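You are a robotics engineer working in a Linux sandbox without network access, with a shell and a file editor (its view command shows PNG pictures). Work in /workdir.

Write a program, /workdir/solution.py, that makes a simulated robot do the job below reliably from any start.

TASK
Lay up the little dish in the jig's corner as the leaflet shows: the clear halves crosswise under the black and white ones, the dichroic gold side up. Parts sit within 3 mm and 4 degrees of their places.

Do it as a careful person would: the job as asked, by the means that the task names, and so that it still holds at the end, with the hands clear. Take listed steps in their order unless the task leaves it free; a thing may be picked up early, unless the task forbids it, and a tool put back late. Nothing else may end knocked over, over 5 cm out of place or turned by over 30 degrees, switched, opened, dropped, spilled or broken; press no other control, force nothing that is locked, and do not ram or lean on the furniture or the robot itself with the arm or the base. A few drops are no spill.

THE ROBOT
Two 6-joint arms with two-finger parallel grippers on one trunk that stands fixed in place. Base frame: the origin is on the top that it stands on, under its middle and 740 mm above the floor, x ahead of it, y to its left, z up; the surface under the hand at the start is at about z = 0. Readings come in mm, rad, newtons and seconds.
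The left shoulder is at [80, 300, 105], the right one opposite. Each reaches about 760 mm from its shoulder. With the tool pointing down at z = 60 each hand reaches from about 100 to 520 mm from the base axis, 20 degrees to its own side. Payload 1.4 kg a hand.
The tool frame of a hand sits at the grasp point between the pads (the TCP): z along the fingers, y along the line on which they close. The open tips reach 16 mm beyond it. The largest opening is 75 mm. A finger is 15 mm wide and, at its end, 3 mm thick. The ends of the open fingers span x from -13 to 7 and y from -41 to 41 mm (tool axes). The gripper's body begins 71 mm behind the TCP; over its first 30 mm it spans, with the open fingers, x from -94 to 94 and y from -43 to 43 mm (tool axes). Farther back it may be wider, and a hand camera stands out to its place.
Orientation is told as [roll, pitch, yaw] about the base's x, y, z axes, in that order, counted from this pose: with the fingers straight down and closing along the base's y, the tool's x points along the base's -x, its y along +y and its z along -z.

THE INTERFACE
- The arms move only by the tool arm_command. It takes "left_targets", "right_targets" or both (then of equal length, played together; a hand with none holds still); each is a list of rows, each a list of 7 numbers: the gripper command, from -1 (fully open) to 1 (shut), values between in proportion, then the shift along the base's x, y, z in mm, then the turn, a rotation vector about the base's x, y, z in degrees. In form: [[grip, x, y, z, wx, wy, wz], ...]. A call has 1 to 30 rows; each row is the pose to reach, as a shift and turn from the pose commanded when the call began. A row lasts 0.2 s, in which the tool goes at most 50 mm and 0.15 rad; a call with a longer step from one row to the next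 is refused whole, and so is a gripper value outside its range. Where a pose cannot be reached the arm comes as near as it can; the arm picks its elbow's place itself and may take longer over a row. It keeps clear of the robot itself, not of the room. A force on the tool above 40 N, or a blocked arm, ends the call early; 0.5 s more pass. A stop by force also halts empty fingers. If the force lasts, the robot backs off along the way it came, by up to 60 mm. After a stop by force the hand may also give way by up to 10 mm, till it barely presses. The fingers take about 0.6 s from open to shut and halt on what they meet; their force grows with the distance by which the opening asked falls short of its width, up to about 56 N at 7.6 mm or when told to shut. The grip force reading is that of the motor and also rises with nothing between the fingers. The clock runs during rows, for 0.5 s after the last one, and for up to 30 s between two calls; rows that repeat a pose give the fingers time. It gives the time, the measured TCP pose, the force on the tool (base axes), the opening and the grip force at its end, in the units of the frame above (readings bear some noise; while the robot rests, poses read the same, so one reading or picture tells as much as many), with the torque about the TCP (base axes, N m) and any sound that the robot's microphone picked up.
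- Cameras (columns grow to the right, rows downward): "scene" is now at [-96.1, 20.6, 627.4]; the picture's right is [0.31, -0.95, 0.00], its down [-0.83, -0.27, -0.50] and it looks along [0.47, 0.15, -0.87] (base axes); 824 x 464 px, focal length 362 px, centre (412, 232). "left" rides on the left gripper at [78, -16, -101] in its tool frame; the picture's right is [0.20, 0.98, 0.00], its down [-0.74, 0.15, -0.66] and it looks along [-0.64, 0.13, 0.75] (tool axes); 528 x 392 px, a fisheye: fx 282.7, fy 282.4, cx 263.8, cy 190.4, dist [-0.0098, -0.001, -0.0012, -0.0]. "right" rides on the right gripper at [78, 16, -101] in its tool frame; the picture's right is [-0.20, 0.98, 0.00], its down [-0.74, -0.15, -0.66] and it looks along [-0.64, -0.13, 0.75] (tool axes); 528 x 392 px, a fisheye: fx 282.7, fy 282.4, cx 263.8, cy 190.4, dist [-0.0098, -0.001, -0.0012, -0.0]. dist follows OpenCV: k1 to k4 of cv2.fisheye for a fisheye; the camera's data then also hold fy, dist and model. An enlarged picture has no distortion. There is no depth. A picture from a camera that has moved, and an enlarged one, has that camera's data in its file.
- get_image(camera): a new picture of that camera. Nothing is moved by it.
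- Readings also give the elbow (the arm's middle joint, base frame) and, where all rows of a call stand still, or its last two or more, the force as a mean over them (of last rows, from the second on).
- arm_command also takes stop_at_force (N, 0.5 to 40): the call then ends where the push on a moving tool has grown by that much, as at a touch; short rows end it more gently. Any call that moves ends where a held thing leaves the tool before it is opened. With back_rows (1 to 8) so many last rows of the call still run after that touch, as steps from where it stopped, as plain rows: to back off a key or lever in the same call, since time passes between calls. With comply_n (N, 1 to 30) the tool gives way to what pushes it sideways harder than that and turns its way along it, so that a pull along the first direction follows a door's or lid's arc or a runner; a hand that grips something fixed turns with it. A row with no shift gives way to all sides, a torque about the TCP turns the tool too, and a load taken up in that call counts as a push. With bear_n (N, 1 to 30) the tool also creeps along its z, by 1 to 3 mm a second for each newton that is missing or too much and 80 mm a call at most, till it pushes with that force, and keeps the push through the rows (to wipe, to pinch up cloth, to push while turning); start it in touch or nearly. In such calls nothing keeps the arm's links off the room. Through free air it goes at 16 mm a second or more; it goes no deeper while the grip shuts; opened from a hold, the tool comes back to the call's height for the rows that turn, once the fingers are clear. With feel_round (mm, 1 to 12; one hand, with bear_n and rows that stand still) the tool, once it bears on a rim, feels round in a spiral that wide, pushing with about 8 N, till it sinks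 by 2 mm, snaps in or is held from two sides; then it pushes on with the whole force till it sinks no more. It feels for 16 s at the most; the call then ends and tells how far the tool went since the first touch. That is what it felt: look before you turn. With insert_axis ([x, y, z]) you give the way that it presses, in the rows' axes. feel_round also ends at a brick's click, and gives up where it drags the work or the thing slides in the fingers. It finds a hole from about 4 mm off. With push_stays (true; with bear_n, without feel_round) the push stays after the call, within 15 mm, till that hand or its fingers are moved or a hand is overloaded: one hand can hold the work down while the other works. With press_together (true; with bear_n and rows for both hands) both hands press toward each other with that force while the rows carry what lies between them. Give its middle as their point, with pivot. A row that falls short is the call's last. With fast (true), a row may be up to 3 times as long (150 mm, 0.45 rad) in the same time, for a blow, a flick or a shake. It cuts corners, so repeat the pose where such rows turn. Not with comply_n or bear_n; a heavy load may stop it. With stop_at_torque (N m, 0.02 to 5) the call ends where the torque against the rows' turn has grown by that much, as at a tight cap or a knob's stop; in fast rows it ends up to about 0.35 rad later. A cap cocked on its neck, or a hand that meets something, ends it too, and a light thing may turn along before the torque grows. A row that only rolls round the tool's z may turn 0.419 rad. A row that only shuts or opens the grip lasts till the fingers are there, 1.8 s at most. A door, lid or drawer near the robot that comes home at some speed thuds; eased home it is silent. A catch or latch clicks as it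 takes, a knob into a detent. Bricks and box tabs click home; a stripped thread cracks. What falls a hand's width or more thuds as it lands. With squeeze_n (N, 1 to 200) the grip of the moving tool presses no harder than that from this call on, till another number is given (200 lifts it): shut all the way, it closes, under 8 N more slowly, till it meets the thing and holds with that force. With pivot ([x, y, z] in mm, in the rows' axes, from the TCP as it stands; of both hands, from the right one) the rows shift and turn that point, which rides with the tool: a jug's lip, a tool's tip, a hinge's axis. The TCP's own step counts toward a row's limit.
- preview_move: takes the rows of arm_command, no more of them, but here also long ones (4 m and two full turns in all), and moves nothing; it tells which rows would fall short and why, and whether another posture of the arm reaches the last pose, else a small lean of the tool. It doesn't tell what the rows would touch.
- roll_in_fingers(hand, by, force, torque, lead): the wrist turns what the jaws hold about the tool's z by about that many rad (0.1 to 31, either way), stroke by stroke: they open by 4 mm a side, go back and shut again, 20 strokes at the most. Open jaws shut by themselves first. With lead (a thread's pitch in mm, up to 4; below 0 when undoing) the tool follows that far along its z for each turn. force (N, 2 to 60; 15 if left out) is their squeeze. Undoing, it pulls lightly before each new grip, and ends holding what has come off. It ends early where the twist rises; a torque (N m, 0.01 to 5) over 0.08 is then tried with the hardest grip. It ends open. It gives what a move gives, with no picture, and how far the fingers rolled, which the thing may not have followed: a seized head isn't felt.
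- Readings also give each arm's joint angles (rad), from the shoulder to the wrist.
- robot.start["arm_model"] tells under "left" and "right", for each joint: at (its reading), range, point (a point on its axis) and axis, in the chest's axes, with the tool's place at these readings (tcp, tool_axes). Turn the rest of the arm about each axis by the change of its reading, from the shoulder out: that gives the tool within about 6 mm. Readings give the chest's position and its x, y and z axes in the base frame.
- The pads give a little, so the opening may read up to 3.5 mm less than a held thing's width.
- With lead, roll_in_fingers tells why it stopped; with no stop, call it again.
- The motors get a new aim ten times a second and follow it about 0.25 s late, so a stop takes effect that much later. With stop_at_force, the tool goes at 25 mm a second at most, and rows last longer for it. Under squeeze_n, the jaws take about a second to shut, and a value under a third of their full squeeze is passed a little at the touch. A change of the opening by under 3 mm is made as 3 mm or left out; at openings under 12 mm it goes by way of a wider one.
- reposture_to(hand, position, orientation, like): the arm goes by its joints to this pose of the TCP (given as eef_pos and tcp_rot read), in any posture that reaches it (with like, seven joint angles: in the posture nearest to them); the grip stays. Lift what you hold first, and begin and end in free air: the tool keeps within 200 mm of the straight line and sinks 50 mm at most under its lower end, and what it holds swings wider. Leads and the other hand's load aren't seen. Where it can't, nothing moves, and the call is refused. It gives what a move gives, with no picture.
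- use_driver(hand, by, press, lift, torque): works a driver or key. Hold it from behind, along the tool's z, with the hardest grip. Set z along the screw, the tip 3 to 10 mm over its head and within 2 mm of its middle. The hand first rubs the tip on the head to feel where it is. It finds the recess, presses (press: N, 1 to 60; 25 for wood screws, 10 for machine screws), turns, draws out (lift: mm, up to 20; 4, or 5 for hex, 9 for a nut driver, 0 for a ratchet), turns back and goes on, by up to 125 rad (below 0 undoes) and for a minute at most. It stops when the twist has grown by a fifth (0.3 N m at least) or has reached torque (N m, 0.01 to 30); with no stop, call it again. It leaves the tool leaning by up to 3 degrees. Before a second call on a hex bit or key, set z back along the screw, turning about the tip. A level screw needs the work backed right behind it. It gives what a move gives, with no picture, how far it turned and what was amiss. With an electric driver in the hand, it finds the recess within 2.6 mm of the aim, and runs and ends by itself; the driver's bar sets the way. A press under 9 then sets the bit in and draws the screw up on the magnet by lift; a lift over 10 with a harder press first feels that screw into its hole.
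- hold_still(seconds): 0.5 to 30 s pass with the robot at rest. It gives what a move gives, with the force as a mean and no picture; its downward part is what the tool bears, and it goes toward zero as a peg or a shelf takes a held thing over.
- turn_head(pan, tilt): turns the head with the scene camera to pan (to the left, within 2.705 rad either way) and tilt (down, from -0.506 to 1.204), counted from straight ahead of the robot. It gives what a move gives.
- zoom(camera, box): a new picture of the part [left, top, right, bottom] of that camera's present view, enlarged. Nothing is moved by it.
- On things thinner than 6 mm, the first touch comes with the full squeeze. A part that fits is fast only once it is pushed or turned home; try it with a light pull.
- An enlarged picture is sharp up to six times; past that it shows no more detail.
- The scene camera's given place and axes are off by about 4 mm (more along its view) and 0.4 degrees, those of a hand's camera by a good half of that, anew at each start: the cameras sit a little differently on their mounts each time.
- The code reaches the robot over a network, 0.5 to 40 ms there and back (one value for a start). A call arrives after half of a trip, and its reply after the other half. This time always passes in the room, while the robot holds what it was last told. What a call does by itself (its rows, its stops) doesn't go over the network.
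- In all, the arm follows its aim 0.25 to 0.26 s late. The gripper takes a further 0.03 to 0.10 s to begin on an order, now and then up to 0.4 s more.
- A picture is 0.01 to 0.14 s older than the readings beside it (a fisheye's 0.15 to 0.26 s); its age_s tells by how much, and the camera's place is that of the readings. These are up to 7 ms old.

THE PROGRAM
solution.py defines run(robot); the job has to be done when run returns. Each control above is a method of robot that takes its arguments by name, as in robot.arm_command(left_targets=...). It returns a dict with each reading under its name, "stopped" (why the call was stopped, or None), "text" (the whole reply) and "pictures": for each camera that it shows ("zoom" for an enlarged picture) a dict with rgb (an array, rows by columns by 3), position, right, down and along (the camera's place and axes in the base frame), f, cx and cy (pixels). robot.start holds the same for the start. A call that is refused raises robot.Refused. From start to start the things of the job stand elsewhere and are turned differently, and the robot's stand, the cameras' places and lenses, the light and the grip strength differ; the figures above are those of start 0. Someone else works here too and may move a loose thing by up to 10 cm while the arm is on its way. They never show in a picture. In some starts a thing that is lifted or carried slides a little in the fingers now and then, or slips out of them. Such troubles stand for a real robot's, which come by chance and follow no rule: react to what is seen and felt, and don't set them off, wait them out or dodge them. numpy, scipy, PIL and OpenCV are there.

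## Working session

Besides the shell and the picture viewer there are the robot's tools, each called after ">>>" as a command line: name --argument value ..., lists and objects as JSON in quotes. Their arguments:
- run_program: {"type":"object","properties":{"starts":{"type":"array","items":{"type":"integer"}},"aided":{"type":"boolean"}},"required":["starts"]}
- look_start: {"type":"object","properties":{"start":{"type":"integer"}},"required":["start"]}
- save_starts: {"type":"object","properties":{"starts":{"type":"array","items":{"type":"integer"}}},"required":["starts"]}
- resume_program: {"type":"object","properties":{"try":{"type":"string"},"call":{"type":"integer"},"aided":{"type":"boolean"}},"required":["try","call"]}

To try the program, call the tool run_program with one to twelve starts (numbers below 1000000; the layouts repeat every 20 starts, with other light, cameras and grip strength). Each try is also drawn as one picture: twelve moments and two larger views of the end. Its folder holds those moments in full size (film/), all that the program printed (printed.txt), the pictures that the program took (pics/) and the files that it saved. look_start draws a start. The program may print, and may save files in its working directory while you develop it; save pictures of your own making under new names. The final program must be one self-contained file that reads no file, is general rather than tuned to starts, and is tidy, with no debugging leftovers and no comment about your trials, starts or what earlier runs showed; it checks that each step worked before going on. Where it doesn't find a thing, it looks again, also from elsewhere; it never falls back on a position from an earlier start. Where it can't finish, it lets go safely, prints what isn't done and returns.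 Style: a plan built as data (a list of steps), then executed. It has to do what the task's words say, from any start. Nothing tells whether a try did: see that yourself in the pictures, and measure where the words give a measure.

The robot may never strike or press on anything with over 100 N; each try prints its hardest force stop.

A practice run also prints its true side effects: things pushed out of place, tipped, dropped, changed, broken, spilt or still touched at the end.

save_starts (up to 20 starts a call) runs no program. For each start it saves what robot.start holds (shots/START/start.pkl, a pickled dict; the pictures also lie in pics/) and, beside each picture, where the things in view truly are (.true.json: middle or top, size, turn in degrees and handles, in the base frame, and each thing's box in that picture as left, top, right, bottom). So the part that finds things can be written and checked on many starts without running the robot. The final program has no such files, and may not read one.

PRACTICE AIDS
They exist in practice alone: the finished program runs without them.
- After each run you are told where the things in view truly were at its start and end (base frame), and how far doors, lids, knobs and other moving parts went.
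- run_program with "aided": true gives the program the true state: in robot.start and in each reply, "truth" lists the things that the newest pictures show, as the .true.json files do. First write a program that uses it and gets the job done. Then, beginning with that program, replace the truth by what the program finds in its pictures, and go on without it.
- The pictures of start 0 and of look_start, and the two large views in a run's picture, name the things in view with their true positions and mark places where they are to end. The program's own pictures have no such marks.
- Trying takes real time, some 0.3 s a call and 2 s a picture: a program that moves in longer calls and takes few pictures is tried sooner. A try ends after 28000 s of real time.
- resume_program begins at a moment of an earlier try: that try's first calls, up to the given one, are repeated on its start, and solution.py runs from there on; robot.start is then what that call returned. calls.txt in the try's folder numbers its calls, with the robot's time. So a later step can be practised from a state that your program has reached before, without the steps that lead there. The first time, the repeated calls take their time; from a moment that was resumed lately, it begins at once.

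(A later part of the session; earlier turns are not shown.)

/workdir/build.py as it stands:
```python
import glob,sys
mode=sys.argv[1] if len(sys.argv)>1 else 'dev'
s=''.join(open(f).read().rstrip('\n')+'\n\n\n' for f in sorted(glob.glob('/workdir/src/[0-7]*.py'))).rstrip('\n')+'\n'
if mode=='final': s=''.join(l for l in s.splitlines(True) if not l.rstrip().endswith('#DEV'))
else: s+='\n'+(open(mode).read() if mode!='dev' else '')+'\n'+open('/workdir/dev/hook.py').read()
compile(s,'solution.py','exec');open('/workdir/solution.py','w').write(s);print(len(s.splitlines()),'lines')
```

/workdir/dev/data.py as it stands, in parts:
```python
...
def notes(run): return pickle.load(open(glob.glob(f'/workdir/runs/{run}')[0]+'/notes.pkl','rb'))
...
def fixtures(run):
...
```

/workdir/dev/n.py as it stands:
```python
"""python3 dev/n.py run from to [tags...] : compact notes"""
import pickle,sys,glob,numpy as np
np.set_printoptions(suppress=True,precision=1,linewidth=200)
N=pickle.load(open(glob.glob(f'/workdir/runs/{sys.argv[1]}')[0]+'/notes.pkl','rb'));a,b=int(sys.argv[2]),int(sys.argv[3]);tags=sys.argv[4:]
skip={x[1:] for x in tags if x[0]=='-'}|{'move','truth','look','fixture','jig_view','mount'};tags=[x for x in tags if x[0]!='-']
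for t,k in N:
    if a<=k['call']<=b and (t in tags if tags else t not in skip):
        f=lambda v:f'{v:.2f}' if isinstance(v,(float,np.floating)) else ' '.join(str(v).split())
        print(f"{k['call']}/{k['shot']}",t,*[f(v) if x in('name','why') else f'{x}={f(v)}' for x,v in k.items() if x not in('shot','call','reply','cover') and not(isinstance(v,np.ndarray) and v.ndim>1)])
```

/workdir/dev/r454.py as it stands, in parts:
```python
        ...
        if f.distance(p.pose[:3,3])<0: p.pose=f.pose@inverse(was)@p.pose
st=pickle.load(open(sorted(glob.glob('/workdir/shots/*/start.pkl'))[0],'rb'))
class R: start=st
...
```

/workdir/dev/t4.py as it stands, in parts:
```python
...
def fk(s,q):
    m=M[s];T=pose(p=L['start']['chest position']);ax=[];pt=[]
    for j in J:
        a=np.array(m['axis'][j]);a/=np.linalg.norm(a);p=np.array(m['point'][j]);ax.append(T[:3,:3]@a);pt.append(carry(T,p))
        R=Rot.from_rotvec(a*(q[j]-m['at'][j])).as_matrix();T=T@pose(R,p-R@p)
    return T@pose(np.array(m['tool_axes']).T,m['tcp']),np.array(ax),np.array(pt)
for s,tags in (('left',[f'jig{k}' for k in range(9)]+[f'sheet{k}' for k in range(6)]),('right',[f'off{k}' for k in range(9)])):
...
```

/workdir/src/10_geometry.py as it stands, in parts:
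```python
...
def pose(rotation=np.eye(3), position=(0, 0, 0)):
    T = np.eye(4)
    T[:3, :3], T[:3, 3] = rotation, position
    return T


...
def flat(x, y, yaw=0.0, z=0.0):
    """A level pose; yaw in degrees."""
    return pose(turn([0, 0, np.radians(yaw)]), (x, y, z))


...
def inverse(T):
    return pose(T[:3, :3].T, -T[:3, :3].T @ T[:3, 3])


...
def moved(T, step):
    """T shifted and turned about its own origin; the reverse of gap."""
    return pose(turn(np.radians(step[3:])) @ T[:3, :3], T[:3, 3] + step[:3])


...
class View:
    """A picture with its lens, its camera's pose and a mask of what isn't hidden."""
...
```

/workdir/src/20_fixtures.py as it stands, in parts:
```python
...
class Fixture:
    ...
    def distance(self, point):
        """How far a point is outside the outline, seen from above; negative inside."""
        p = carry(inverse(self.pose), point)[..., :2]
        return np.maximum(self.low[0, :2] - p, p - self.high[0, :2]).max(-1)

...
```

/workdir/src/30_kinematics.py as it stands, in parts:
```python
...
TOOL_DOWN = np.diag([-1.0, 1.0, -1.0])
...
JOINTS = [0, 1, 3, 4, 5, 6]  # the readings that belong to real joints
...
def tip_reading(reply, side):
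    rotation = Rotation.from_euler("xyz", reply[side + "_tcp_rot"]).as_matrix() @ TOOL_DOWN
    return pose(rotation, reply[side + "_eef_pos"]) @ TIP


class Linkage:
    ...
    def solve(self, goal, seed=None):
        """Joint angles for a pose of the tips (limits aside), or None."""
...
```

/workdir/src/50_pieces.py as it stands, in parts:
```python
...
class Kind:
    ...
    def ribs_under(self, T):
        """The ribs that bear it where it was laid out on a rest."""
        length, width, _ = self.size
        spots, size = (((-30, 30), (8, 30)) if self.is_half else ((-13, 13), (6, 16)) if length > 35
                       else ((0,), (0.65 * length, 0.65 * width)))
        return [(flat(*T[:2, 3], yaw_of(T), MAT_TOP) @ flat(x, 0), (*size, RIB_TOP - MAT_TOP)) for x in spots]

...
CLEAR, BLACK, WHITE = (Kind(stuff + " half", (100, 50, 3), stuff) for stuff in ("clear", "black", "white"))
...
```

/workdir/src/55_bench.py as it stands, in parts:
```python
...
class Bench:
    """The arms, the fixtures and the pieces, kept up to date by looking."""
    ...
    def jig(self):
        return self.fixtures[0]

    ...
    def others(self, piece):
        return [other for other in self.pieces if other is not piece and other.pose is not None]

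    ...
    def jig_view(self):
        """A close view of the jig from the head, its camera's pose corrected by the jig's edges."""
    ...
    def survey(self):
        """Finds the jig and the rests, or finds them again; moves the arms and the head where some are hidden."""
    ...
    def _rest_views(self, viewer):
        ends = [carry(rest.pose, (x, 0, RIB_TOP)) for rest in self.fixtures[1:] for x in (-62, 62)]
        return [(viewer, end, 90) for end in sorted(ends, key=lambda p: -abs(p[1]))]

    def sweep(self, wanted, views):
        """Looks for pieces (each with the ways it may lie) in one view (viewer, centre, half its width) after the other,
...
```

```bash
cd /workdir; sed -n 95,125p runs/034_start454/calls.txt | cut -c1-100 | tr '\n' ';'; echo; head -5 runs/034_start454/calls.txt; grep -n get_image runs/034_start454/calls.txt | head -40 | cut -d: -f2 | tr '\n' ';'; sed -n 1,30p src/30_kinematics.py; ls dev/x*.py
```

```text
95 142.8 s get_image;96 146.3 s arm_command;97 147.9 s arm_command;98 147.9 s get_image;99 149.2 s arm_command;100 150.1 s arm_command;101 151.0 s arm_command;102 151.1 s get_image;103 152.5 s arm_command;104 154.3 s arm_command;105 155.7 s arm_command;106 157.0 s arm_command;107 161.1 s arm_command;108 161.1 s get_image;109 163.9 s arm_command;110 165.4 s arm_command;111 165.5 s get_image;112 166.4 s arm_command;113 166.5 s get_image;114 167.6 s arm_command;115 168.6 s arm_command;116 168.6 s get_image;117 170.0 s arm_command;118 172.4 s arm_command;119 173.8 s arm_command;120 175.5 s arm_command;121 181.0 s arm_command;122 181.1 s zoom;123 182.8 s arm_command;124 185.2 s arm_command;125 185.2 s get_image;
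1 2.6 s arm_command
2 2.6 s get_image
3 5.4 s arm_command
4 5.4 s get_image
5 5.5 s get_image
2 2.6 s get_image;4 5.4 s get_image;5 5.5 s get_image;10 9.6 s get_image;21 43.6 s get_image;25 49.8 s get_image;29 55.6 s get_image;33 63.1 s get_image;38 71.4 s get_image;41 74.5 s get_image;43 75.7 s get_image;48 79.6 s get_image;57 96.8 s get_image;64 107.5 s get_image;67 110.8 s get_image;69 112.3 s get_image;78 122.9 s get_image;80 124.6 s get_image;82 125.7 s get_image;84 127.0 s get_image;86 128.1 s get_image;88 129.1 s get_image;95 142.8 s get_image;98 147.9 s get_image;102 151.1 s get_image;108 161.1 s get_image;111 165.5 s get_image;113 166.5 s get_image;116 168.6 s get_image;125 185.2 s get_image;128 188.4 s get_image;130 189.9 s get_image;139 204.9 s get_image;152 229.9 s get_image;188 293.8 s get_image;192 299.4 s get_image;196 305.0 s get_image;200 312.4 s get_image;210 334.6 s get_image;246 402.7 s get_image;# ---------------------------------------------------------------- an arm's joints

TIP = pose(position=(1, 0, 16))  # the middle between the fingertips, in the tool frame
TOOL_DOWN = np.diag([-1.0, 1.0, -1.0])
BULK = np.vstack([box_corners((-92, -42, 8), (-43, 0, 43), (-100,)), (78, 0, -117)])  # the gripper's body and the camera
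JOINTS = [0, 1, 3, 4, 5, 6]  # the readings that belong to real joints
ROLL_SPARE = 0.06  # rad kept from the ends of the wrist's roll, as its reading may be off


def tip_reading(reply, side):
    rotation = Rotation.from_euler("xyz", reply[side + "_tcp_rot"]).as_matrix() @ TOOL_DOWN
    return pose(rotation, reply[side + "_eef_pos"]) @ TIP


class Linkage:
    """Forward and inverse kinematics of the fingertips, from the arm's model."""

    def __init__(self, start, side):
        model = start["arm_model"][side]
        chest = pose(np.array(start["chest axes"]).T, start["chest position"])
        self.home, self.limits = np.array(model["at"])[JOINTS], np.array(model["range"])[JOINTS]
        self.limits[-1] += ROLL_SPARE, -ROLL_SPARE
        self.points = carry(chest, np.array(model["point"])[JOINTS])
        axes = np.array(model["axis"])[JOINTS] @ chest[:3, :3].T
        self.axes = axes / norm(axes)[:, None]
        self.tip = tip_reading(start, side)
        self.base = self.points[0] * [1, 1, 0]
        self.span = norm(self.points[2] - self.points[1]) + norm(self.points[3] - self.points[2])

    def forward(self, q):
dev/x1.py
dev/x2.py
dev/x3.py
dev/x4.py
dev/x5.py
dev/x6.py
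dev/x_settle.py
```

```bash
cd /workdir; python3 - <<'E'
import base64,json
d=json.load(open('/workdir/runs/034_start454/pics/015_zoom.json'))
png=base64.b64encode(open('/workdir/runs/034_start454/pics/015_zoom.png','rb').read()).decode()
open('/workdir/dev/x7.py','w').write(f'''import base64
BLANK={d!r}
BLANK["rgb"]=cv2.imdecode(np.frombuffer(base64.b64decode("{png}"),np.uint8),1)[...,::-1].copy()
def take_stock(self):
    self.survey();self.jig_view();del self.fixtures[1:];self.survey();self.jig_view()
    self.blank=View(BLANK);self.blank.pose=moved(self.blank.pose,self.head_error)
    self.pieces[0].pose=self.jig.pose@flat(52,-25,0,12)
    self.sweep({{piece:[piece.kind] for piece in self.pieces[2:]}},self._rest_views(self.head_view)+self._rest_views(self.hand_view))
    for rest in self.fixtures[1:]:
        ps=[(p.kind,p.pose) for p in self.others(None) if rest.distance(p.pose[:3,3])<0]
        if len(ps)==1: ps+=[(CLEAR,rest.pose@flat(x,0,90)) for x in (0,-np.sign((inverse(rest.pose)@ps[0][1])[0,3])*90)]
        rest.ribs=[(inverse(rest.pose)@w,s) for k,T in ps for w,s in k.ribs_under(T)]
Bench.take_stock=take_stock
''')
E
python3 build.py dev/x7.py
```

```text
2027 lines
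```

>>> resume_program --try "034_start454" --call 138

```text
start 454: the program ran to its end; ended at 205 s after 0 calls; force stops 0; side effects: none; picture: runs/035_start454/film.png
truly, at the start (base frame, mm): clear glass half middle [312.0, 382.0, 21.0], turned -117.0 degrees; clear glass half middle [271.0, 302.0, 21.0], turned -117.0 degrees; black glass half middle [230.0, 222.0, 21.0], turned -117.0 degrees; white glass half middle [195.0, -191.0, 21.0], turned -62.0 degrees; broad dichroic bar middle [260.0, -249.0, 21.0], turned -62.0 degrees; slim dichroic bar middle [207.0, -278.0, 21.0], turned -62.0 degrees; dichroic oblong middle [292.0, -311.0, 21.0], turned -62.0 degrees; little dichroic square middle [239.0, -339.0, 21.0], turned -62.0 degrees; turquoise frit pebble middle [319.0, -361.0, 23.0], turned -62.0 degrees; turquoise frit pebble middle [266.0, -389.0, 23.0], turned -62.0 degrees; ribbed sheet rest middle [271.0, 302.0, 10.0], turned -117.0 degrees; ribbed offcut rest middle [242.0, -279.0, 10.0], turned -62.0 degrees; lay-up leaflet middle [521.0, 130.0, 133.0], turned -87.0 degrees; sealed aqua frit jar middle [580.0, -370.0, 48.0], turned -102.0 degrees; sealed ivory frit jar middle [610.0, -470.0, 48.0], turned -82.0 degrees
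truly, at the end (base frame, mm): clear glass half middle [309.0, 220.0, 16.0], turned -135.0 degrees; clear glass half middle [315.0, 48.0, 14.0], turned 180.0 degrees; black glass half middle [230.0, 224.0, 21.0], turned -120.0 degrees; white glass half middle [195.0, -191.0, 21.0], turned -62.0 degrees; broad dichroic bar middle [260.0, -249.0, 21.0], turned -62.0 degrees; slim dichroic bar middle [207.0, -278.0, 21.0], turned -62.0 degrees; dichroic oblong middle [292.0, -311.0, 21.0], turned -62.0 degrees; little dichroic square middle [239.0, -339.0, 21.0], turned -62.0 degrees; turquoise frit pebble middle [319.0, -361.0, 23.0], turned -62.0 degrees; turquoise frit pebble middle [266.0, -389.0, 23.0], turned -62.0 degrees; ribbed sheet rest middle [271.0, 302.0, 10.0], turned -117.0 degrees; ribbed offcut rest middle [242.0, -279.0, 10.0], turned -62.0 degrees; sealed aqua frit jar middle [580.0, -370.0, 48.0], turned -102.0 degrees; sealed ivory frit jar middle [610.0, -470.0, 48.0], turned -82.0 degrees; lay-up leaflet middle [521.0, 130.0, 133.0], turned -87.0 degrees
init__
    self.bench = Bench(robot, [step.piece for step in plan])
                 ~~~~~^^^^^^^^^^^^^^^^^^^^^^^^^^^^^^^^^^^^^^
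  File "solution.py", line 1134, in __init__
    self.arms = [Arm(robot, side) for side in ("left", "right")]
                 ~~~^^^^^^^^^^^^^
  File "solution.py", line 595, in __init__
    self.mount = inverse(self.linkage.tip) @ View(robot.start["pictures"][side]).pose
                                                  ~~~~~~~~~~~~~~~~~~~~~~~^^^^^^
KeyError: 'left'
```

```bash
cd /workdir; cat >> dev/x7.py <<'E'
_init=Bench.__init__
def init(self,robot,pieces):
    robot.start=dict(robot.start);robot.start["pictures"]={s:robot.get_image(camera=s)["pictures"][s] for s in ("left","right")}
    _init(self,robot,pieces)
Bench.__init__=init
E
python3 build.py dev/x7.py
```

```text
2032 lines
```

>>> resume_program --try "034_start454" --call 138

```text
start 454: the program ran to its end; ended at 650 s after 270 calls; force stops 0; side effects: none; picture: runs/036_start454/film.png
truly, at the start (base frame, mm): clear glass half middle [312.0, 382.0, 21.0], turned -117.0 degrees; clear glass half middle [271.0, 302.0, 21.0], turned -117.0 degrees; black glass half middle [230.0, 222.0, 21.0], turned -117.0 degrees; white glass half middle [195.0, -191.0, 21.0], turned -62.0 degrees; broad dichroic bar middle [260.0, -249.0, 21.0], turned -62.0 degrees; slim dichroic bar middle [207.0, -278.0, 21.0], turned -62.0 degrees; dichroic oblong middle [292.0, -311.0, 21.0], turned -62.0 degrees; little dichroic square middle [239.0, -339.0, 21.0], turned -62.0 degrees; turquoise frit pebble middle [319.0, -361.0, 23.0], turned -62.0 degrees; turquoise frit pebble middle [266.0, -389.0, 23.0], turned -62.0 degrees; ribbed sheet rest middle [271.0, 302.0, 10.0], turned -117.0 degrees; ribbed offcut rest middle [242.0, -279.0, 10.0], turned -62.0 degrees; lay-up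 leaflet middle [521.0, 130.0, 133.0], turned -87.0 degrees; sealed aqua frit jar middle [580.0, -370.0, 48.0], turned -102.0 degrees; sealed ivory frit jar middle [610.0, -470.0, 48.0], turned -82.0 degrees
truly, at the end (base frame, mm): clear glass half middle [265.0, 50.0, 14.0], turned 180.0 degrees; clear glass half middle [315.0, 48.0, 14.0], turned 180.0 degrees; black glass half middle [230.0, 224.0, 20.0], turned -120.0 degrees; white glass half middle [195.0, -191.0, 21.0], turned -62.0 degrees; broad dichroic bar middle [260.0, -249.0, 21.0], turned -62.0 degrees; slim dichroic bar middle [207.0, -278.0, 21.0], turned -62.0 degrees; dichroic oblong middle [292.0, -311.0, 21.0], turned -62.0 degrees; little dichroic square middle [239.0, -339.0, 21.0], turned -62.0 degrees; turquoise frit pebble middle [319.0, -361.0, 23.0], turned -62.0 degrees; turquoise frit pebble middle [266.0, -389.0, 23.0], turned -62.0 degrees; ribbed sheet rest middle [271.0, 302.0, 10.0], turned -117.0 degrees; ribbed offcut rest middle [242.0, -279.0, 10.0], turned -62.0 degrees; sealed aqua frit jar middle [580.0, -370.0, 48.0], turned -102.0 degrees; lay-up leaflet middle [521.0, 130.0, 133.0], turned -87.0 degrees; sealed ivory frit jar middle [610.0, -470.0, 48.0], turned -82.0 degrees
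Starting over with this step: there is no way to take the clear half.
Starting over with this step: there is no way to take the clear half.
Starting over with this step: there is no way to take the clear half.
Starting over with this step: something is under the fingers.
Starting over with this step: something is under the fingers.
Starting over with this step: something is under the fingers.
Starting over with this step: something is under the fingers.
Starting over with this step: something is under the fingers.
Starting over with this step: something is under the fingers.
Starting over with this step: something is under the fingers.
Stopping: something is under the fingers.
Not in place: black half, white half, broad bar, slim bar, oblong, square, pebble, pebble.
```

```bash
cd /workdir; python3 dev/n.py 036_start454 20 200 -steer -hidden -stock | grep -v "name=pebble\|pebble\|bar \|oblong\|square\|white" | cut -c1-210 | head -120
```

```text
21/16 search black half over=0 radius=85 pro=0.10 contra=0.03 at=[ 189.8 -382.8 -0. ] yaw=-61.68 tilt=0.00
21/16 search black half over=0 radius=85 pro=0.04 contra=0.12 at=[ 212.3 -399. 14.3] yaw=-22.54 tilt=16.32
21/16 search black half over=0 radius=85 pro=0.02 contra=0.11 at=[ 211.4 -407.2 13.1] yaw=-12.29 tilt=15.13
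23/17 search black half over=0 radius=85 pro=0.98 contra=0.02 at=[224.3 216.4 19. ] yaw=-29.89 tilt=0.05
25/19 confirm clear half pro=0.47 contra=0.00 d=[0. 0. 0. 0. 0. 0.]
25/19 state errors=[('cle', 1.6, 0.0, 0.0)]
36/23 pushed clear half side=left way=0.00 tips=12.42 want=25.63 got=26.10 yielded=2.76
38/23 shove options=[1000, 14, 49, 1000]
38/23 TROUBLE there is no way to take the clear half
45/28 confirm clear half pro=0.47 contra=0.00 d=[0. 0. 0. 0. 0. 0.]
45/28 state errors=[('cle', 1.6, 0.0, 0.0)]
53/31 pushed clear half side=left way=0.00 tips=11.92 want=28.54 got=28.80 yielded=2.36
55/31 shove options=[1000, 14, 49, 1000]
55/31 TROUBLE there is no way to take the clear half
62/36 confirm clear half pro=0.47 contra=0.00 d=[0. 0. 0. 0. 0. 0.]
62/36 state errors=[('cle', 1.6, 0.0, 0.0)]
70/39 pushed clear half side=left way=0.00 tips=12.10 want=28.03 got=28.20 yielded=2.62
72/39 shove options=[1000, 14, 49, 1000]
72/39 TROUBLE there is no way to take the clear half
79/44 confirm clear half pro=0.47 contra=0.00 d=[0. 0. 0. 0. 0. 0.]
79/44 state errors=[('cle', 1.6, 0.0, 0.0)]
81/46 search clear half over=0 radius=125 pro=0.45 contra=0.51 at=[312.6 179. -0. ] yaw=62.80 tilt=0.02
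81/46 search clear half over=0 radius=125 pro=0.40 contra=0.40 at=[306.3 176.6 6.6] yaw=44.84 tilt=11.65
81/46 search clear half over=0 radius=125 pro=0.08 contra=0.30 at=[397.4 33.9 0. ] yaw=-90.20 tilt=0.00
82/47 search clear half over=0 radius=125 pro=0.17 contra=0.20 at=[302.1 142.9 15.1] yaw=-57.70 tilt=4.56
82/47 search clear half over=0 radius=125 pro=0.32 contra=0.39 at=[211.7 161.8 9. ] yaw=-29.84 tilt=20.15
82/47 search clear half over=0 radius=125 pro=0.22 contra=0.36 at=[273.8 146.2 13.6] yaw=38.37 tilt=12.72
83/48 search clear half over=0 radius=125 pro=0.35 contra=0.21 at=[397.1 35.7 0. ] yaw=-89.99 tilt=0.00
83/48 search clear half over=0 radius=125 pro=0.19 contra=0.22 at=[422.1 10.5 -0. ] yaw=-0.14 tilt=0.00
83/48 search clear half over=0 radius=125 pro=0.17 contra=0.23 at=[422. 24.6 -0. ] yaw=0.21 tilt=0.00
87/50 search clear half over=0 radius=125 pro=0.04 contra=0.29 at=[396. 87.1 -0. ] yaw=-88.25 tilt=0.00
88/51 search clear half over=0 radius=125 pro=0.72 contra=0.01 at=[304.2 212.6 14.4] yaw=-48.25 tilt=14.21
88/51 search clear half over=0 radius=125 pro=0.36 contra=0.34 at=[384.2 319.5 0. ] yaw=62.79 tilt=0.00
88/51 search clear half over=0 radius=125 pro=0.44 contra=0.54 at=[331.8 216.8 -0. ] yaw=62.86 tilt=0.00
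89/52 confirm clear half pro=0.47 contra=0.00 d=[0. 0. 0. 0. 0. 0.]
89/52 state errors=[('cle', 1.6, 0.0, 0.0)]
89/52 grasp clear half side=left shift=0 angle=0 gap=8.00 lean=0 risk=0 foot=-1.60 at=[304.2 212.6 14.4] to=[250.4 36.7 12. ]
93/53 confirm clear half pro=0.42 contra=0.06 d=[0. 0. 0. 0. 0. 0.]
96/54 confirm clear half pro=0.50 contra=0.03 d=[0. 0. 0. 0. 0. 0.]
97/54 TROUBLE something is under the fingers
103/59 search clear half over=0 radius=85 pro=0.75 contra=0.01 at=[304.4 212.5 14.1] yaw=-48.35 tilt=14.43
103/59 search clear half over=0 radius=85 pro=0.40 contra=0.42 at=[306.4 175.6 6.4] yaw=45.91 tilt=12.55
103/59 search clear half over=0 radius=85 pro=0.33 contra=0.46 at=[339.1 243.7 7.7] yaw=-49.87 tilt=8.82
104/60 confirm clear half pro=0.47 contra=0.00 d=[0. 0. 0. 0. 0. 0.]
104/60 state errors=[('cle', 1.6, 0.0, 0.0)]
104/60 grasp clear half side=left shift=0 angle=0 gap=8.00 lean=0 risk=0 foot=-1.60 at=[304.4 212.5 14.1] to=[250.4 36.7 12. ]
107/61 confirm clear half pro=0.68 contra=0.01 d=[0. 0. 0. 0. 0. 0.]
110/62 confirm clear half pro=0.62 contra=0.09 d=[-0.7 0.6 -0.5 -4.4 1.4 2.6]
112/63 confirm clear half pro=0.65 contra=0.06 d=[-0. -0.3 -0.5 -0.4 0.1 -1. ]
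119/64 gripped clear half opening=49.80 off=[-2.8 2.6 -0.6] tips=-0.93
122/65 load clear half pro=0.48 contra=0.09 d=[-1.6 0.3 -0.2 0. -1.5 -0. ]
124/66 load clear half pro=0.58 contra=0.01 d=[ 0.5 -0.2 -0. 0. 3.3 -0.2]
126/67 load clear half pro=0.56 contra=0.02 d=[ 0.6 -0.2 -0.1 -0. 2.2 -0. ]
128/68 load clear half pro=0.42 contra=0.00 d=[ 0. -0.4 -0.1 -0. 0.9 -0.2]
131/69 released clear half at=[ 57. -85.2 15.7] tips=14.61
135/70 confirm clear half pro=0.47 contra=0.00 d=[0. 0. 0. 0. 0. 0.]
135/70 confirm clear half pro=1.00 contra=0.00 d=[ 0.8 2.4 -0. -0. 0. 1.5]
135/70 state errors=[('cle', 1.6, 0.0, 0.0), ('cle', 4.3, 9.0, 1.6)]
149/75 pushed clear half side=left way=9.00 tips=12.96 want=46.48 got=46.50 yielded=1.79
162/78 pushed clear half side=right way=4.28 tips=12.12 want=36.63 got=36.30 yielded=2.24
168/79 confirm clear half pro=0.12 contra=0.00 d=[0. 0. 0. 0. 0. 0.]
168/79 confirm clear half pro=0.48 contra=0.00 d=[0. 0. 0. 0. 0. 0.]
168/79 state errors=[('cle', 1.6, 0.0, 0.0), ('cle', 0.0, 0.0, 0.0)]
168/79 grasp black half side=left shift=-30 angle=0 gap=8.00 lean=16 risk=0 foot=-1.60 at=[224.3 216.4 19. ] to=[278.4 58.7 15. ]
172/80 confirm black half pro=0.92 contra=0.00 d=[ 0.9 0.4 -0. 0. -0.1 0.2]
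175/81 confirm black half pro=0.90 contra=0.00 d=[ 0.3 -0.2 -0. -0. -0. -0. ]
176/81 TROUBLE something is under the fingers
182/86 search black half over=0 radius=85 pro=1.00 contra=0.00 at=[224.2 216.5 19. ] yaw=-29.86 tilt=0.05
183/87 confirm clear half pro=0.12 contra=0.00 d=[0. 0. 0. 0. 0. 0.]
183/87 confirm clear half pro=0.48 contra=0.00 d=[0. 0. 0. 0. 0. 0.]
183/87 state errors=[('cle', 1.6, 0.0, 0.0), ('cle', 0.0, 0.0, 0.0)]
183/87 grasp black half side=left shift=-30 angle=0 gap=8.00 lean=16 risk=1 foot=-1.60 at=[224.2 216.5 19. ] to=[278.4 58.7 15. ]
187/88 confirm black half pro=0.89 contra=0.01 d=[ 2.5 0. -0. 0. -0.1 0.3]
190/89 confirm black half pro=0.88 contra=0.00 d=[ 0.1 -0.1 -0. -0. 0. 0.2]
191/89 TROUBLE something is under the fingers
197/94 search black half over=0 radius=85 pro=1.00 contra=0.00 at=[224.3 216.5 19. ] yaw=-29.90 tilt=0.06
198/95 confirm clear half pro=0.12 contra=0.00 d=[0. 0. 0. 0. 0. 0.]
198/95 confirm clear half pro=0.48 contra=0.00 d=[0. 0. 0. 0. 0. 0.]
198/95 state errors=[('cle', 1.6, 0.0, 0.0), ('cle', 0.0, 0.0, 0.0)]
198/95 grasp black half side=left shift=-30 angle=0 gap=8.00 lean=16 risk=2 foot=-1.60 at=[224.3 216.5 19. ] to=[278.4 58.7 15. ]
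```

View /workdir/runs/036_start454/film.png

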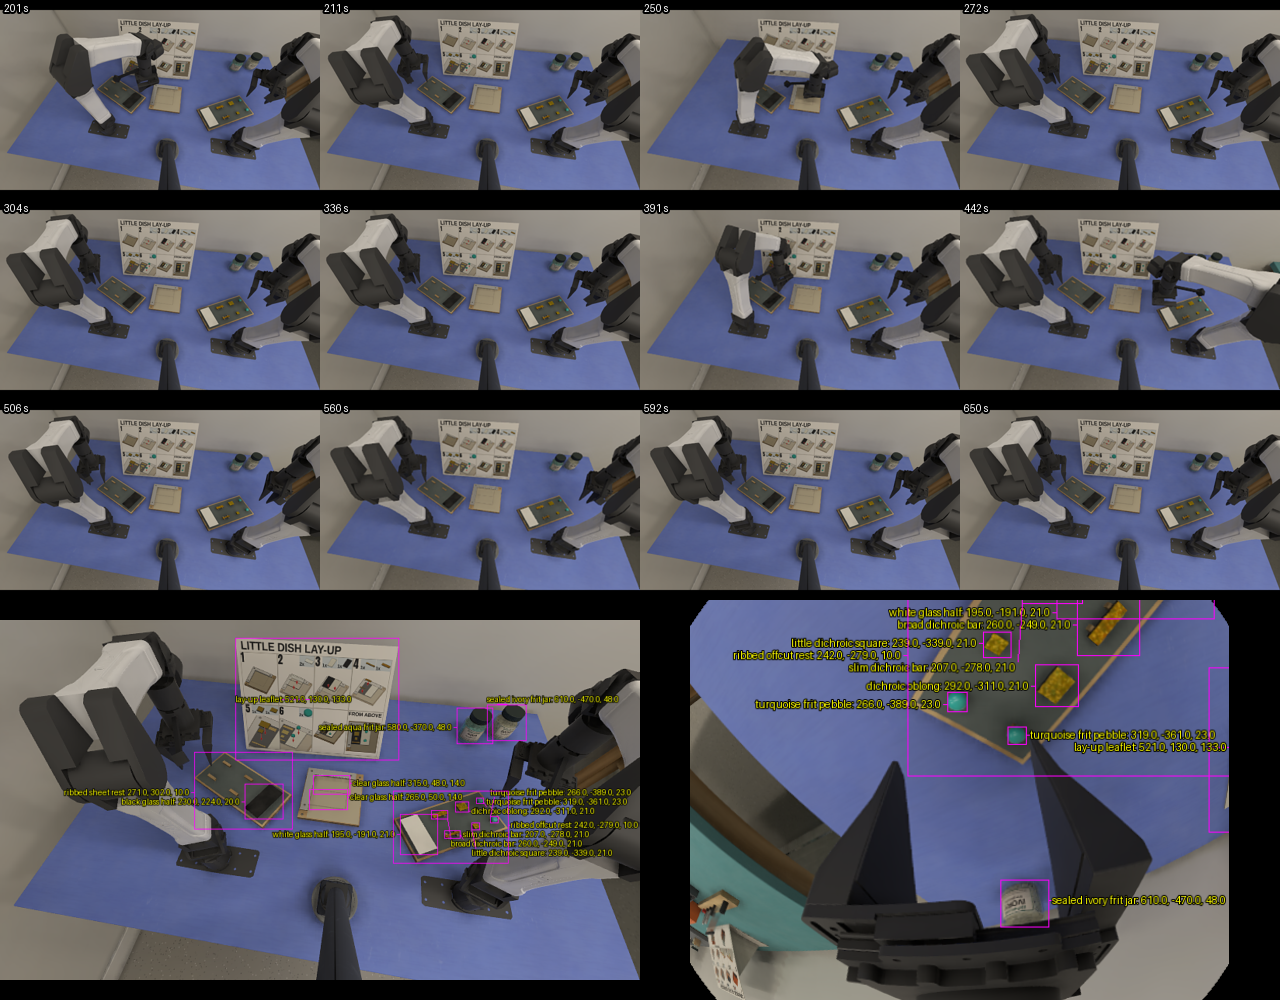

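```bash
cd /workdir; python3 dev/n.py 036_start454 168 280 grasp TROUBLE steer | cut -c1-200; for r in 030_start414 027_start314 024_start174; do python3 dev/n.py $r 0 900 grasp | grep black | cut -c1-200; done; python3 - <<'E'
import pickle,numpy as np
np.set_printoptions(suppress=True,precision=2,linewidth=200)
N=pickle.load(open('/workdir/runs/036_start454/notes.pkl','rb'))
for t,k in N:
    if t=='move' and 169<=k['call']<=178:
        r=k['reply'];print(k['call'],k['side'],k['n'],k['last'],k['stopped'],np.array(r['left_eef_pos']),np.array(r['left_contact_force']),np.array(r['left_joint angles']))
E
sed -n 75,140p src/40_arm.py; sed -n 30,68p src/30_kinematics.py
```

```text
168/79 grasp black half side=left shift=-30 angle=0 gap=8.00 lean=16 risk=0 foot=-1.60 at=[224.3 216.4 19. ] to=[278.4 58.7 15. ]
175/81 steer k=1.00 off=[ 2.9 48.3 63.7 -9.2 -2.6 -39.5] strain=63.62
176/81 TROUBLE something is under the fingers
183/87 grasp black half side=left shift=-30 angle=0 gap=8.00 lean=16 risk=1 foot=-1.60 at=[224.2 216.5 19. ] to=[278.4 58.7 15. ]
190/89 steer k=1.00 off=[ 3. 53.2 58. -9.3 -2. -39.2] strain=58.08
191/89 TROUBLE something is under the fingers
198/95 grasp black half side=left shift=-30 angle=0 gap=8.00 lean=16 risk=2 foot=-1.60 at=[224.3 216.5 19. ] to=[278.4 58.7 15. ]
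205/97 steer k=1.00 off=[ 1.2 55. 57.5 -8.4 -1.6 -39. ] strain=57.59
206/97 TROUBLE something is under the fingers
213/103 grasp black half side=left shift=0 angle=0 gap=8.00 lean=0 risk=0 foot=-1.60 at=[224.2 216.5 19. ] to=[123.5 -83.3 0. ]
213/103 grasp black half side=right shift=15 angle=0 gap=8.00 lean=-16 risk=0 foot=0.50 at=[123.5 -83.3 0. ] to=[278.4 58.7 15. ]
220/105 steer k=1.00 off=[ 5.2 41.7 57.7 0.1 -2.3 -32.7] strain=57.61
221/105 TROUBLE something is under the fingers
228/111 grasp black half side=right shift=-15 angle=0 gap=8.00 lean=0 risk=0 foot=-1.60 at=[224.3 216.5 19. ] to=[123.5 -83.3 0. ]
228/111 grasp black half side=right shift=15 angle=0 gap=8.00 lean=-16 risk=0 foot=0.50 at=[123.5 -83.3 0. ] to=[278.4 58.7 15. ]
236/113 steer k=1.00 off=[ 5.1 -105.1 40.1 0.7 0.3 -26.8] strain=39.79
237/113 TROUBLE something is under the fingers
245/119 grasp black half side=left shift=15 angle=0 gap=8.00 lean=8 risk=0 foot=-1.60 at=[224.2 216.6 19. ] to=[123.5 -83.3 0. ]
245/119 grasp black half side=right shift=15 angle=0 gap=8.00 lean=-16 risk=0 foot=0.50 at=[123.5 -83.3 0. ] to=[278.4 58.7 15. ]
252/121 steer k=1.00 off=[ 12.3 40.8 54.5 -3.3 -2.1 -34.8] strain=54.53
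253/121 TROUBLE something is under the fingers
260/127 grasp black half side=right shift=-30 angle=0 gap=8.00 lean=-8 risk=0 foot=-1.60 at=[224.3 216.5 19. ] to=[123.5 -83.3 0. ]
260/127 grasp black half side=right shift=15 angle=0 gap=8.00 lean=-16 risk=0 foot=0.50 at=[123.5 -83.3 0. ] to=[278.4 58.7 15. ]
268/129 steer k=1.00 off=[ -8.9 -119.8 43.5 4.3 0.3 -36.5] strain=43.81
269/129 TROUBLE something is under the fingers
156/57 grasp black half side=left shift=0 angle=0 gap=8.00 lean=0 risk=0 foot=-1.60 at=[233.9 223.7 19. ] to=[289.1 67.8 15. ]
149/56 grasp black half side=left shift=0 angle=0 gap=8.00 lean=0 risk=0 foot=-1.60 at=[226.2 221.9 19. ] to=[281.4 66.2 15. ]
142/48 grasp black half side=left shift=0 angle=0 gap=8.00 lean=0 risk=0 foot=-1.60 at=[226.3 229.6 19. ] to=[282.6 72.7 15. ]
165/57 grasp black half side=left shift=15 angle=0 gap=8.00 lean=0 risk=0 foot=0.50 at=[253.9 155.3 14.8] to=[282.6 72.7 15. ]
169 left 3 [-1.  0.  0.  0.  0.  0.  0.] None [238.  369.  148.8] [-0.9  0.6 -0.6] [-0.41 -0.1   0.    1.83  1.45  1.53  0.02]
170 left 26 [  -1.     30.48 -160.7   -52.86   22.65    5.09  128.63] None [264.4 259.9 114.5] [-0.2  0.7  1.4] [ 0.05 -0.2   0.    2.04  1.45  1.62  2.04]
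171 left 13 [ -1.     4.57 -51.13 -18.83   9.12   3.5   39.62] None [263.7 260.8 113.7] [0.7 0.3 2. ] [ 0.04 -0.2   0.    2.04  1.44  1.62  2.05]
173 left 3 [-0.76  0.    0.    0.    0.    0.    0.  ] None [262.4 260.4 113.1] [ 0.3  0.4 -0.7] [ 0.05 -0.2   0.    2.04  1.45  1.62  2.05]
174 left 13 [ -0.76   1.23 -47.76 -62.97  10.17   4.19  39.17] None [262.8 260.6 113. ] [0.  0.6 0.1] [ 0.05 -0.2   0.    2.04  1.45  1.62  2.05]
176 left 5 [-0.76  1.78  0.91 60.6  -0.05  0.11  0.  ] None [262.9 261.7 133.9] [-4.  -1.  -3.6] [ 0.04 -0.19  0.    1.96  1.53  1.62  2.05]
177 left 17 [ -0.76 -14.67 117.34   4.95 -12.02  -3.03 -89.85] None [247.5 378.1 138.5] [-1.  -1.6 -1.3] [-0.4  -0.05  0.    1.83  1.41  1.57  0.03]
                raise Trouble("out of reach")
            lead = np.where(np.abs(following - q) > 7e-4, FRICTION * np.sign(following - q), lead)
            q = following
            rows.append(gap(aim(q, lead), origin))
        self._command(rows + rows[-1:], first_grip)
        self.lead, way = lead, gap(self.pose, start)
        way = norm(way[:3]) + 2 * norm(way[3:])
        self.doubt = self.doubt + spread([0.8 + 0.025 * way] * 3, [0.15 + 0.005 * way] * 3)
        self.strain += self.pose[2, 3] - path[-1][2, 3]
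        if self.load and not self.holds(self.load.width):
            raise Trouble(f"the {self.load.piece.kind.name} slipped out of the fingers")
        if self.reply["stopped"]:
            raise Trouble(f"a move was stopped: {self.reply['stopped']}")

    def holds(self, width):
        return abs(self.opening - (width - 0.8)) < 2.5

    def _line(self, goal, stride):
        """Poses on a straight line to goal that keeps off the arm's base, the wrist turning as its joints can."""
        start, q = self.pose, self.joints + self.bias
        end = self.linkage.solve(goal)
        if end is None:
            raise Trouble("out of reach")
        stages = [self.linkage.forward(joints)[0] for joints in np.linspace(q, end, 5)]
        turning = 4 * max(norm(gap(b, a)[3:]) for a, b in zip(stages, stages[1:]))
        n = int(np.ceil(max(norm(goal[:3, 3] - start[:3, 3]) / stride, np.abs(end - q).sum() / 0.16, turning / 6, 0.5)))
        path = []
        for t in np.arange(1, n + 1) / n:
            T = self.linkage.forward(q + t * (end - q))[0]
            out = start[:3, 3] + t * (goal[:3, 3] - start[:3, 3]) - self.linkage.base
            out[:2] *= max(1, min(190, norm((T[:3, 3] - self.linkage.base)[:2])) / norm(out[:2]))
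            path.append(pose(T[:3, :3], self.linkage.base + out))
        return path

    def go(self, goal, within=1.0, tries=3, stride=20.0):
        """Moves straight to goal, then corrects by the readings."""
        self.parked = None
        for k in range(tries):
            miss = gap(goal, self.pose)
            if k and norm(miss[:3]) < within and norm(miss[3:]) < 0.7 * within:
                break
            path = self._line(goal, stride)
            while len(path) > 28:
                self.follow(path[:24])
                path = self._line(goal, stride)
            self.follow(path)

    def rise(self, height):
        if self.pose[2, 3] < height - 4:
            self.go(raised(self.pose, height - self.pose[2, 3]), tries=1, stride=12)

    def touch_down(self):
        """Lowers the fingertips till they rest lightly on what is under them."""
        for _ in range(5):
            if self.strain < TOUCH:
                self.go(raised(self.pose, -3), tries=1)
        self.go(raised(self.pose, self.strain - LIGHT_TOUCH), tries=1)

    def travel(self, goal):
        """Goes to goal, or to a safe height over it, by way of that height."""
        height = max(TRAVEL_HEIGHT, min(self.pose[2, 3], goal[2, 3]))
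        self.rise(height)
        goal = raised(goal, max(0, height - goal[2, 3]))
        self._expect(goal)
        self.go(goal, 3, 2)
        self.strain = 0.0
    def forward(self, q):
        """The tips' pose, the Jacobian (mm and degrees a radian) and the joints' places."""
        T, axes, points = np.eye(4), [], []
        for axis, point, angle in zip(self.axes, self.points, q - self.home):
            axes.append(T[:3, :3] @ axis)
            points.append(carry(T, point))
            R = turn(axis * angle)
            T = T @ pose(R, point - R @ point)
        T, axes, points = T @ self.tip, np.array(axes), np.array(points)
        return T, np.hstack([np.cross(axes, T[:3, 3] - points), np.degrees(axes)]).T, points

    def solve(self, goal, seed=None):
        """Joint angles for a pose of the tips (limits aside), or None."""
        if seed is None:
            seed = self.home.copy()
            out = goal[:3, 3] - self.base
            bearing = np.arctan2(out[1], out[0])
            roll = np.radians(wrap(yaw_of(goal) + 180 - np.degrees(bearing)))
            seed[[0, 5]] = bearing * np.sign(self.axes[0, 2]), roll * np.sign(self.axes[5, 2])
        q, weights = np.array(seed, float), np.array([1, 1, 1, 4, 4, 4])
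        for _ in range(25):
            T, J, _ = self.forward(q)
            miss, J = gap(goal, T) * weights, J * weights[:, None]
            if norm(miss) < 0.02:
                return q
            step = np.linalg.solve(J.T @ J + 20 * np.eye(6), J.T @ miss)
            q = q + step * min(1, 0.4 / np.abs(step).max())
        return None

    def room(self, goal):
        """How far the posture for a pose stays from the joints' limits and a straight arm (rad), and the hand from the
        upper arm (mm)."""
        q = self.solve(goal)
        if q is None:
            return -1.0, 0.0
        _, shoulder, elbow, wrist = self.forward(q)[2][:4]
        bend = 2 * np.arccos(min(1.0, norm(wrist - shoulder) / self.span))
        return (min((q - self.limits[:, 0]).min(), (self.limits[:, 1] - q).min(), (bend - 0.3) / 2),
                norm(carry(goal, BULK)[:, None] - np.linspace(shoulder, elbow, 20)).min())
```

```bash
cd /workdir; python3 - <<'E'
import pickle,glob
s=open('/workdir/dev/x7.py').read();s=s[:s.index('_init=Bench.__init__')]
st=pickle.load(open(sorted(glob.glob('/workdir/shots/*/start.pkl'))[0],'rb'));m=st['arm_model']['left'];print(m['at'],m['range'],m['tcp'],m['tool_axes'],st['left_eef_pos'],st['left_tcp_rot'])
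s+='''_init=Bench.__init__
def init(self,robot,pieces):
    now=dict(robot.start);now["pictures"]={s:robot.get_image(camera=s)["pictures"][s] for s in ("left","right")};st=dict(now)
    for s in ("left","right"):
        m=now["arm_model"][s];print(s,"model at",np.round(m["at"],2),"read",np.round(now[s+"_joint angles"],2))
        st[s+"_eef_pos"]=np.add(m["tcp"],now["chest position"]);st[s+"_tcp_rot"]=Rotation.from_matrix(np.array(m["tool_axes"]).T@TOOL_DOWN).as_euler("xyz")
    robot.start=st;_init(self,robot,pieces)
    for a in self.arms:
        a.mount=inverse(tip_reading(now,a.side))@View(now["pictures"][a.side]).pose;a.reply=now
        a.joints=a.linkage.solve(tip_reading(now,a.side),np.array(now[a.side+"_joint angles"])[JOINTS]);print(a.joints.round(2))
Bench.__init__=init
'''
open('/workdir/dev/x7.py','w').write(s)
E
python3 build.py dev/x7.py
```

```text
[0.00663, 0.45204, 0.0, 1.33273, 1.37829, 1.56416, 0.00559] [[-2.58309, 3.01942], [-1.53589, 2.05949], [0.0, 0.0], [0.03491, 3.05433], [-1.53589, 1.53589], [0.03491, 3.10669], [-2.05949, 2.05949]] [398.3, 296.4, 4.8] [[-0.9998, 0.001, 0.0215], [0.0008, 1.0, -0.0064], [-0.0215, -0.0064, -0.9997]] [398.3, 296.4, 109.8] [-0.007, 0.021, -0.002]
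2038 lines
```

>>> resume_program --try "034_start454" --call 138

```text
start 454: the program ran to its end; ended at 853 s after 479 calls; force stops 0; side effects: none; picture: runs/037_start454/film.png
truly, at the start (base frame, mm): clear glass half middle [312.0, 382.0, 21.0], turned -117.0 degrees; clear glass half middle [271.0, 302.0, 21.0], turned -117.0 degrees; black glass half middle [230.0, 222.0, 21.0], turned -117.0 degrees; white glass half middle [195.0, -191.0, 21.0], turned -62.0 degrees; broad dichroic bar middle [260.0, -249.0, 21.0], turned -62.0 degrees; slim dichroic bar middle [207.0, -278.0, 21.0], turned -62.0 degrees; dichroic oblong middle [292.0, -311.0, 21.0], turned -62.0 degrees; little dichroic square middle [239.0, -339.0, 21.0], turned -62.0 degrees; turquoise frit pebble middle [319.0, -361.0, 23.0], turned -62.0 degrees; turquoise frit pebble middle [266.0, -389.0, 23.0], turned -62.0 degrees; ribbed sheet rest middle [271.0, 302.0, 10.0], turned -117.0 degrees; ribbed offcut rest middle [242.0, -279.0, 10.0], turned -62.0 degrees; lay-up leaflet middle [521.0, 130.0, 133.0], turned -87.0 degrees; sealed aqua frit jar middle [580.0, -370.0, 48.0], turned -102.0 degrees; sealed ivory frit jar middle [610.0, -470.0, 48.0], turned -82.0 degrees
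truly, at the end (base frame, mm): clear glass half middle [265.0, 50.0, 14.0], turned 180.0 degrees; clear glass half middle [315.0, 50.0, 14.0], turned 180.0 degrees; black glass half middle [290.0, 75.0, 17.0], turned -90.0 degrees; white glass half middle [290.0, 25.0, 17.0], turned -90.0 degrees; broad dichroic bar middle [326.0, 75.0, 20.0], turned 90.0 degrees; slim dichroic bar middle [252.0, 75.0, 20.0], turned 90.0 degrees; dichroic oblong middle [299.0, 76.0, 20.0], turned 90.0 degrees; little dichroic square middle [273.0, 76.0, 20.0], turned -89.0 degrees; turquoise frit pebble middle [316.0, 25.0, 22.0], turned -2.0 degrees; turquoise frit pebble middle [266.0, 26.0, 22.0], turned -124.0 degrees; ribbed sheet rest middle [271.0, 302.0, 10.0], turned -117.0 degrees; ribbed offcut rest middle [242.0, -279.0, 10.0], turned -62.0 degrees; sealed aqua frit jar middle [580.0, -370.0, 48.0], turned -102.0 degrees; sealed ivory frit jar middle [610.0, -470.0, 48.0], turned -82.0 degrees; lay-up leaflet middle [521.0, 130.0, 133.0], turned -87.0 degrees
left model at [0.  0.5 0.  1.3 1.4 1.6 0. ] read [-0.4 -0.1  0.   1.9  1.4  1.5  0. ]
right model at [0.  0.5 0.  1.3 1.4 1.6 0. ] read [-0.3 -0.1  0.   1.8  1.4  1.5 -0. ]
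[-0.4 -0.1  1.9  1.4  1.6  0. ]
[-0.3 -0.1  1.8  1.4  1.5 -0. ]
Starting over with this step: the fingers missed the slim bar.
The dish is laid up.
```

```bash
cd /workdir; python3 dev/n.py 037_start454 20 480 grasp TROUBLE gripped state | cut -c1-230 | tail -42; cat dev/x6.py
```

```text
21/19 state errors=[('cle', 1.6, 0.0, 0.0)]
51/27 state errors=[('cle', 0.0, 0.0, 0.0)]
63/36 state errors=[('cle', 0.0, 0.0, 0.0)]
63/36 grasp clear half side=left shift=0 angle=0 gap=8.00 lean=0 risk=0 foot=-1.60 at=[304.1 212.6 14.5] to=[250.4 36.7 12. ]
78/40 gripped clear half opening=49.50 off=[0.2 1.1 0.4] tips=-1.96
98/48 state errors=[('cle', 0.0, 0.0, 0.0), ('cle', 4.0, 7.9, 1.1)]
128/56 state errors=[('cle', 0.0, 0.0, 0.0), ('cle', 0.0, 0.0, 0.0)]
128/56 grasp black half side=left shift=0 angle=0 gap=8.00 lean=0 risk=0 foot=-1.60 at=[224.3 216.4 19. ] to=[278.4 58.7 15. ]
138/59 gripped black half opening=49.50 off=[1.5 0.2 2. ] tips=-3.56
150/63 state errors=[('cle', 0.0, 0.0, 0.0), ('cle', 0.0, 0.0, 0.0), ('bla', 9.4, 7.1, 0.9)]
176/70 state errors=[('cle', 0.0, 0.0, 0.0), ('cle', 0.0, 0.0, 0.0), ('bla', 0.0, 0.0, -0.0)]
176/70 grasp white half side=right shift=0 angle=0 gap=8.00 lean=-8 risk=0 foot=-1.60 at=[ 188.5 -198.6 19. ] to=[278.4 8.7 15. ]
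189/74 gripped white half opening=49.20 off=[-0.4 0.6 -0.4] tips=-1.34
206/79 state errors=[('cle', 0.0, 0.0, 0.0), ('cle', 0.0, 0.0, 0.0), ('bla', 0.0, 0.0, -0.0), ('whi', 8.7, 4.3, 0.2)]
230/86 state errors=[('cle', 0.0, 0.0, 0.0), ('cle', 0.0, 0.0, 0.0), ('bla', 0.0, 0.0, 0.1), ('whi', 0.0, 0.0, -0.0)]
230/86 grasp broad bar side=right shift=0 angle=0 gap=8.00 lean=8 risk=0 foot=-1.60 at=[ 253.5 -256.9 19. ] to=[320.4 67.7 18. ]
240/89 gripped broad bar opening=11.40 off=[ 1.3 -1. 1.8] tips=-3.63
258/94 state errors=[('cle', 0.0, 0.0, 0.0), ('cle', 0.0, 0.0, 0.0), ('bla', 0.0, 0.0, 0.2), ('whi', 0.0, 0.0, -0.0), ('bro', 0.2, 0.2, 0.1)]
258/94 grasp slim bar side=right shift=10 angle=0 gap=8.00 lean=0 risk=0 foot=0.50 at=[ 200.4 -285. 19. ] to=[246.4 67.7 18. ]
279/98 gripped slim bar opening=15.90 off=[1.2 0. 8.2] tips=-0.00
294/100 gripped slim bar opening=15.90 off=[-0.7 0.6 7.9] tips=-0.00
310/102 gripped slim bar opening=15.90 off=[-0.8 0.3 8.1] tips=-0.00
312/102 TROUBLE the fingers missed the slim bar
322/108 state errors=[('cle', 0.0, 0.0, 0.0), ('cle', 0.0, 0.0, 0.0), ('bla', 0.0, 0.0, 0.2), ('whi', 0.0, 0.0, -0.0), ('bro', 0.3, 0.2, -0.0)]
322/108 grasp slim bar side=right shift=0 angle=90 gap=8.00 lean=-16 risk=0 foot=-1.60 at=[ 201. -284.3 19. ] to=[246.4 67.7 18. ]
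332/111 gripped slim bar opening=41.10 off=[ 0.5 -0.6 0.8] tips=-2.33
347/116 state errors=[('cle', 0.0, 0.0, 0.0), ('cle', 0.0, 0.0, 0.0), ('bla', 0.0, 0.0, 0.3), ('whi', 0.0, 0.0, -0.0), ('bro', 0.3, 0.2, -0.0), ('sli', -0.5, -0.0, -0.2)]
347/116 grasp oblong side=right shift=0 angle=0 gap=8.00 lean=8 risk=0 foot=-1.60 at=[ 286.3 -319. 19. ] to=[293.4 67.7 18. ]
359/120 gripped oblong opening=20.40 off=[ 0.7 -0.4 0.6] tips=-2.35
387/128 state errors=[('cle', 0.0, 0.0, 0.0), ('cle', 0.0, 0.0, 0.0), ('bla', 0.0, 0.0, 0.2), ('whi', 0.0, 0.0, -0.0), ('bro', 0.3, 0.1, 0.1), ('sli', -0.5, -0.0, -0.3), ('obl', -0.8, 0.4, 0.1)]
387/128 grasp square side=right shift=0 angle=0 gap=8.00 lean=0 risk=0 foot=-1.60 at=[ 233.3 -347. 19. ] to=[266.4 67.7 18. ]
400/132 gripped square opening=13.20 off=[-0.6 -0.6 -0.8] tips=-0.79
416/137 state errors=[('cle', 0.0, 0.0, 0.0), ('cle', 0.0, 0.0, 0.0), ('bla', 0.0, 0.0, 0.2), ('whi', 0.0, 0.0, -0.0), ('bro', 0.3, 0.1, -0.0), ('sli', -0.5, -0.0, -0.2), ('obl', -0.8, 0.3, 0.1), ('squ', -0.6, -0.8, 0.6)]
416/137 grasp pebble side=right shift=0 angle=0 gap=8.00 lean=0 risk=0 foot=-1.60 at=[ 313.5 -369.3 19. ] to=[309.4 17.7 18. ]
426/140 gripped pebble opening=14.40 off=[-1.6 -0.1 0.9] tips=-3.51
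454/148 state errors=[('cle', 0.0, 0.0, 0.0), ('cle', 0.0, 0.0, 0.0), ('bla', 0.0, 0.0, 0.2), ('whi', 0.0, 0.0, -0.0), ('bro', 0.3, 0.1, 0.1), ('sli', -0.5, -0.1, -0.3), ('obl', -0.8, 0.4, 0.1), ('squ', -0.6, -0.8, 0.2), ('peb', 0
454/148 grasp pebble side=right shift=0 angle=0 gap=8.00 lean=0 risk=0 foot=-1.60 at=[ 260.4 -397.5 19. ] to=[259.4 17.7 18. ]
466/152 gripped pebble opening=14.40 off=[-0.5 0.5 0.8] tips=-3.44
479/156 state errors=[('cle', 0.0, 0.0, 0.0), ('cle', 0.0, 0.0, 0.0), ('bla', 0.0, 0.0, 0.2), ('whi', 0.0, 0.0, -0.0), ('bro', 0.3, 0.2, 0.0), ('sli', -0.4, -0.0, -0.3), ('obl', -0.8, 0.4, 0.1), ('squ', -0.6, -0.8, 0.2), ('peb', 0
# practice only: lets go of pieces in mid-carry to exercise the recovery
CHANCE={True:.35,False:.35};RNG=[None];DONE=set()
_cmd=Arm._command
def _drop(self,rows,first_grip=None,**o):
    if RNG[0] is None: RNG[0]=np.random.default_rng(int(abs(self.robot.start['left_eef_pos'][0]*1000+self.robot.start['pictures']['scene']['position'][0]*777))+SEED)
    rows=np.array(rows,float)
    if self.load and id(self.load.piece) not in DONE and norm(rows[-1,:2])>100 and len(rows)>7:
        DONE.add(id(self.load.piece))
        if RNG[0].random()<CHANCE[self.load.piece.kind.is_half]:
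            k=int(RNG[0].integers(2,len(rows)-2));op=float(np.clip(1-(self.load.width+14)/37.5,-1,1))
            rr=[[self.grip if i<k else op,*map(float,r)] for i,r in enumerate(rows[:k+3])]
            note('INJECT',name=self.load.piece.kind.name,row=k,of=len(rows))
            self.robot.arm_command(**{self.side+'_targets':rr});rows=np.zeros((4,6))
    return _cmd(self,rows,first_grip,**o)
Arm._command=_drop
SEED=3
_ex=Job.execute
def _execute(self):
    _ex(self)
    for _ in range(3):
        bad=next(iter(self.undone()),None)
        if bad is None or bad.kind.is_half: return
        note('GIVEUP',name=bad.kind.name);print('GAVE UP',bad.kind.name);self.plan.remove(bad)
        self.bench.take_stock=self.bench.survey;_ex(self)
Job.execute=_execute
```

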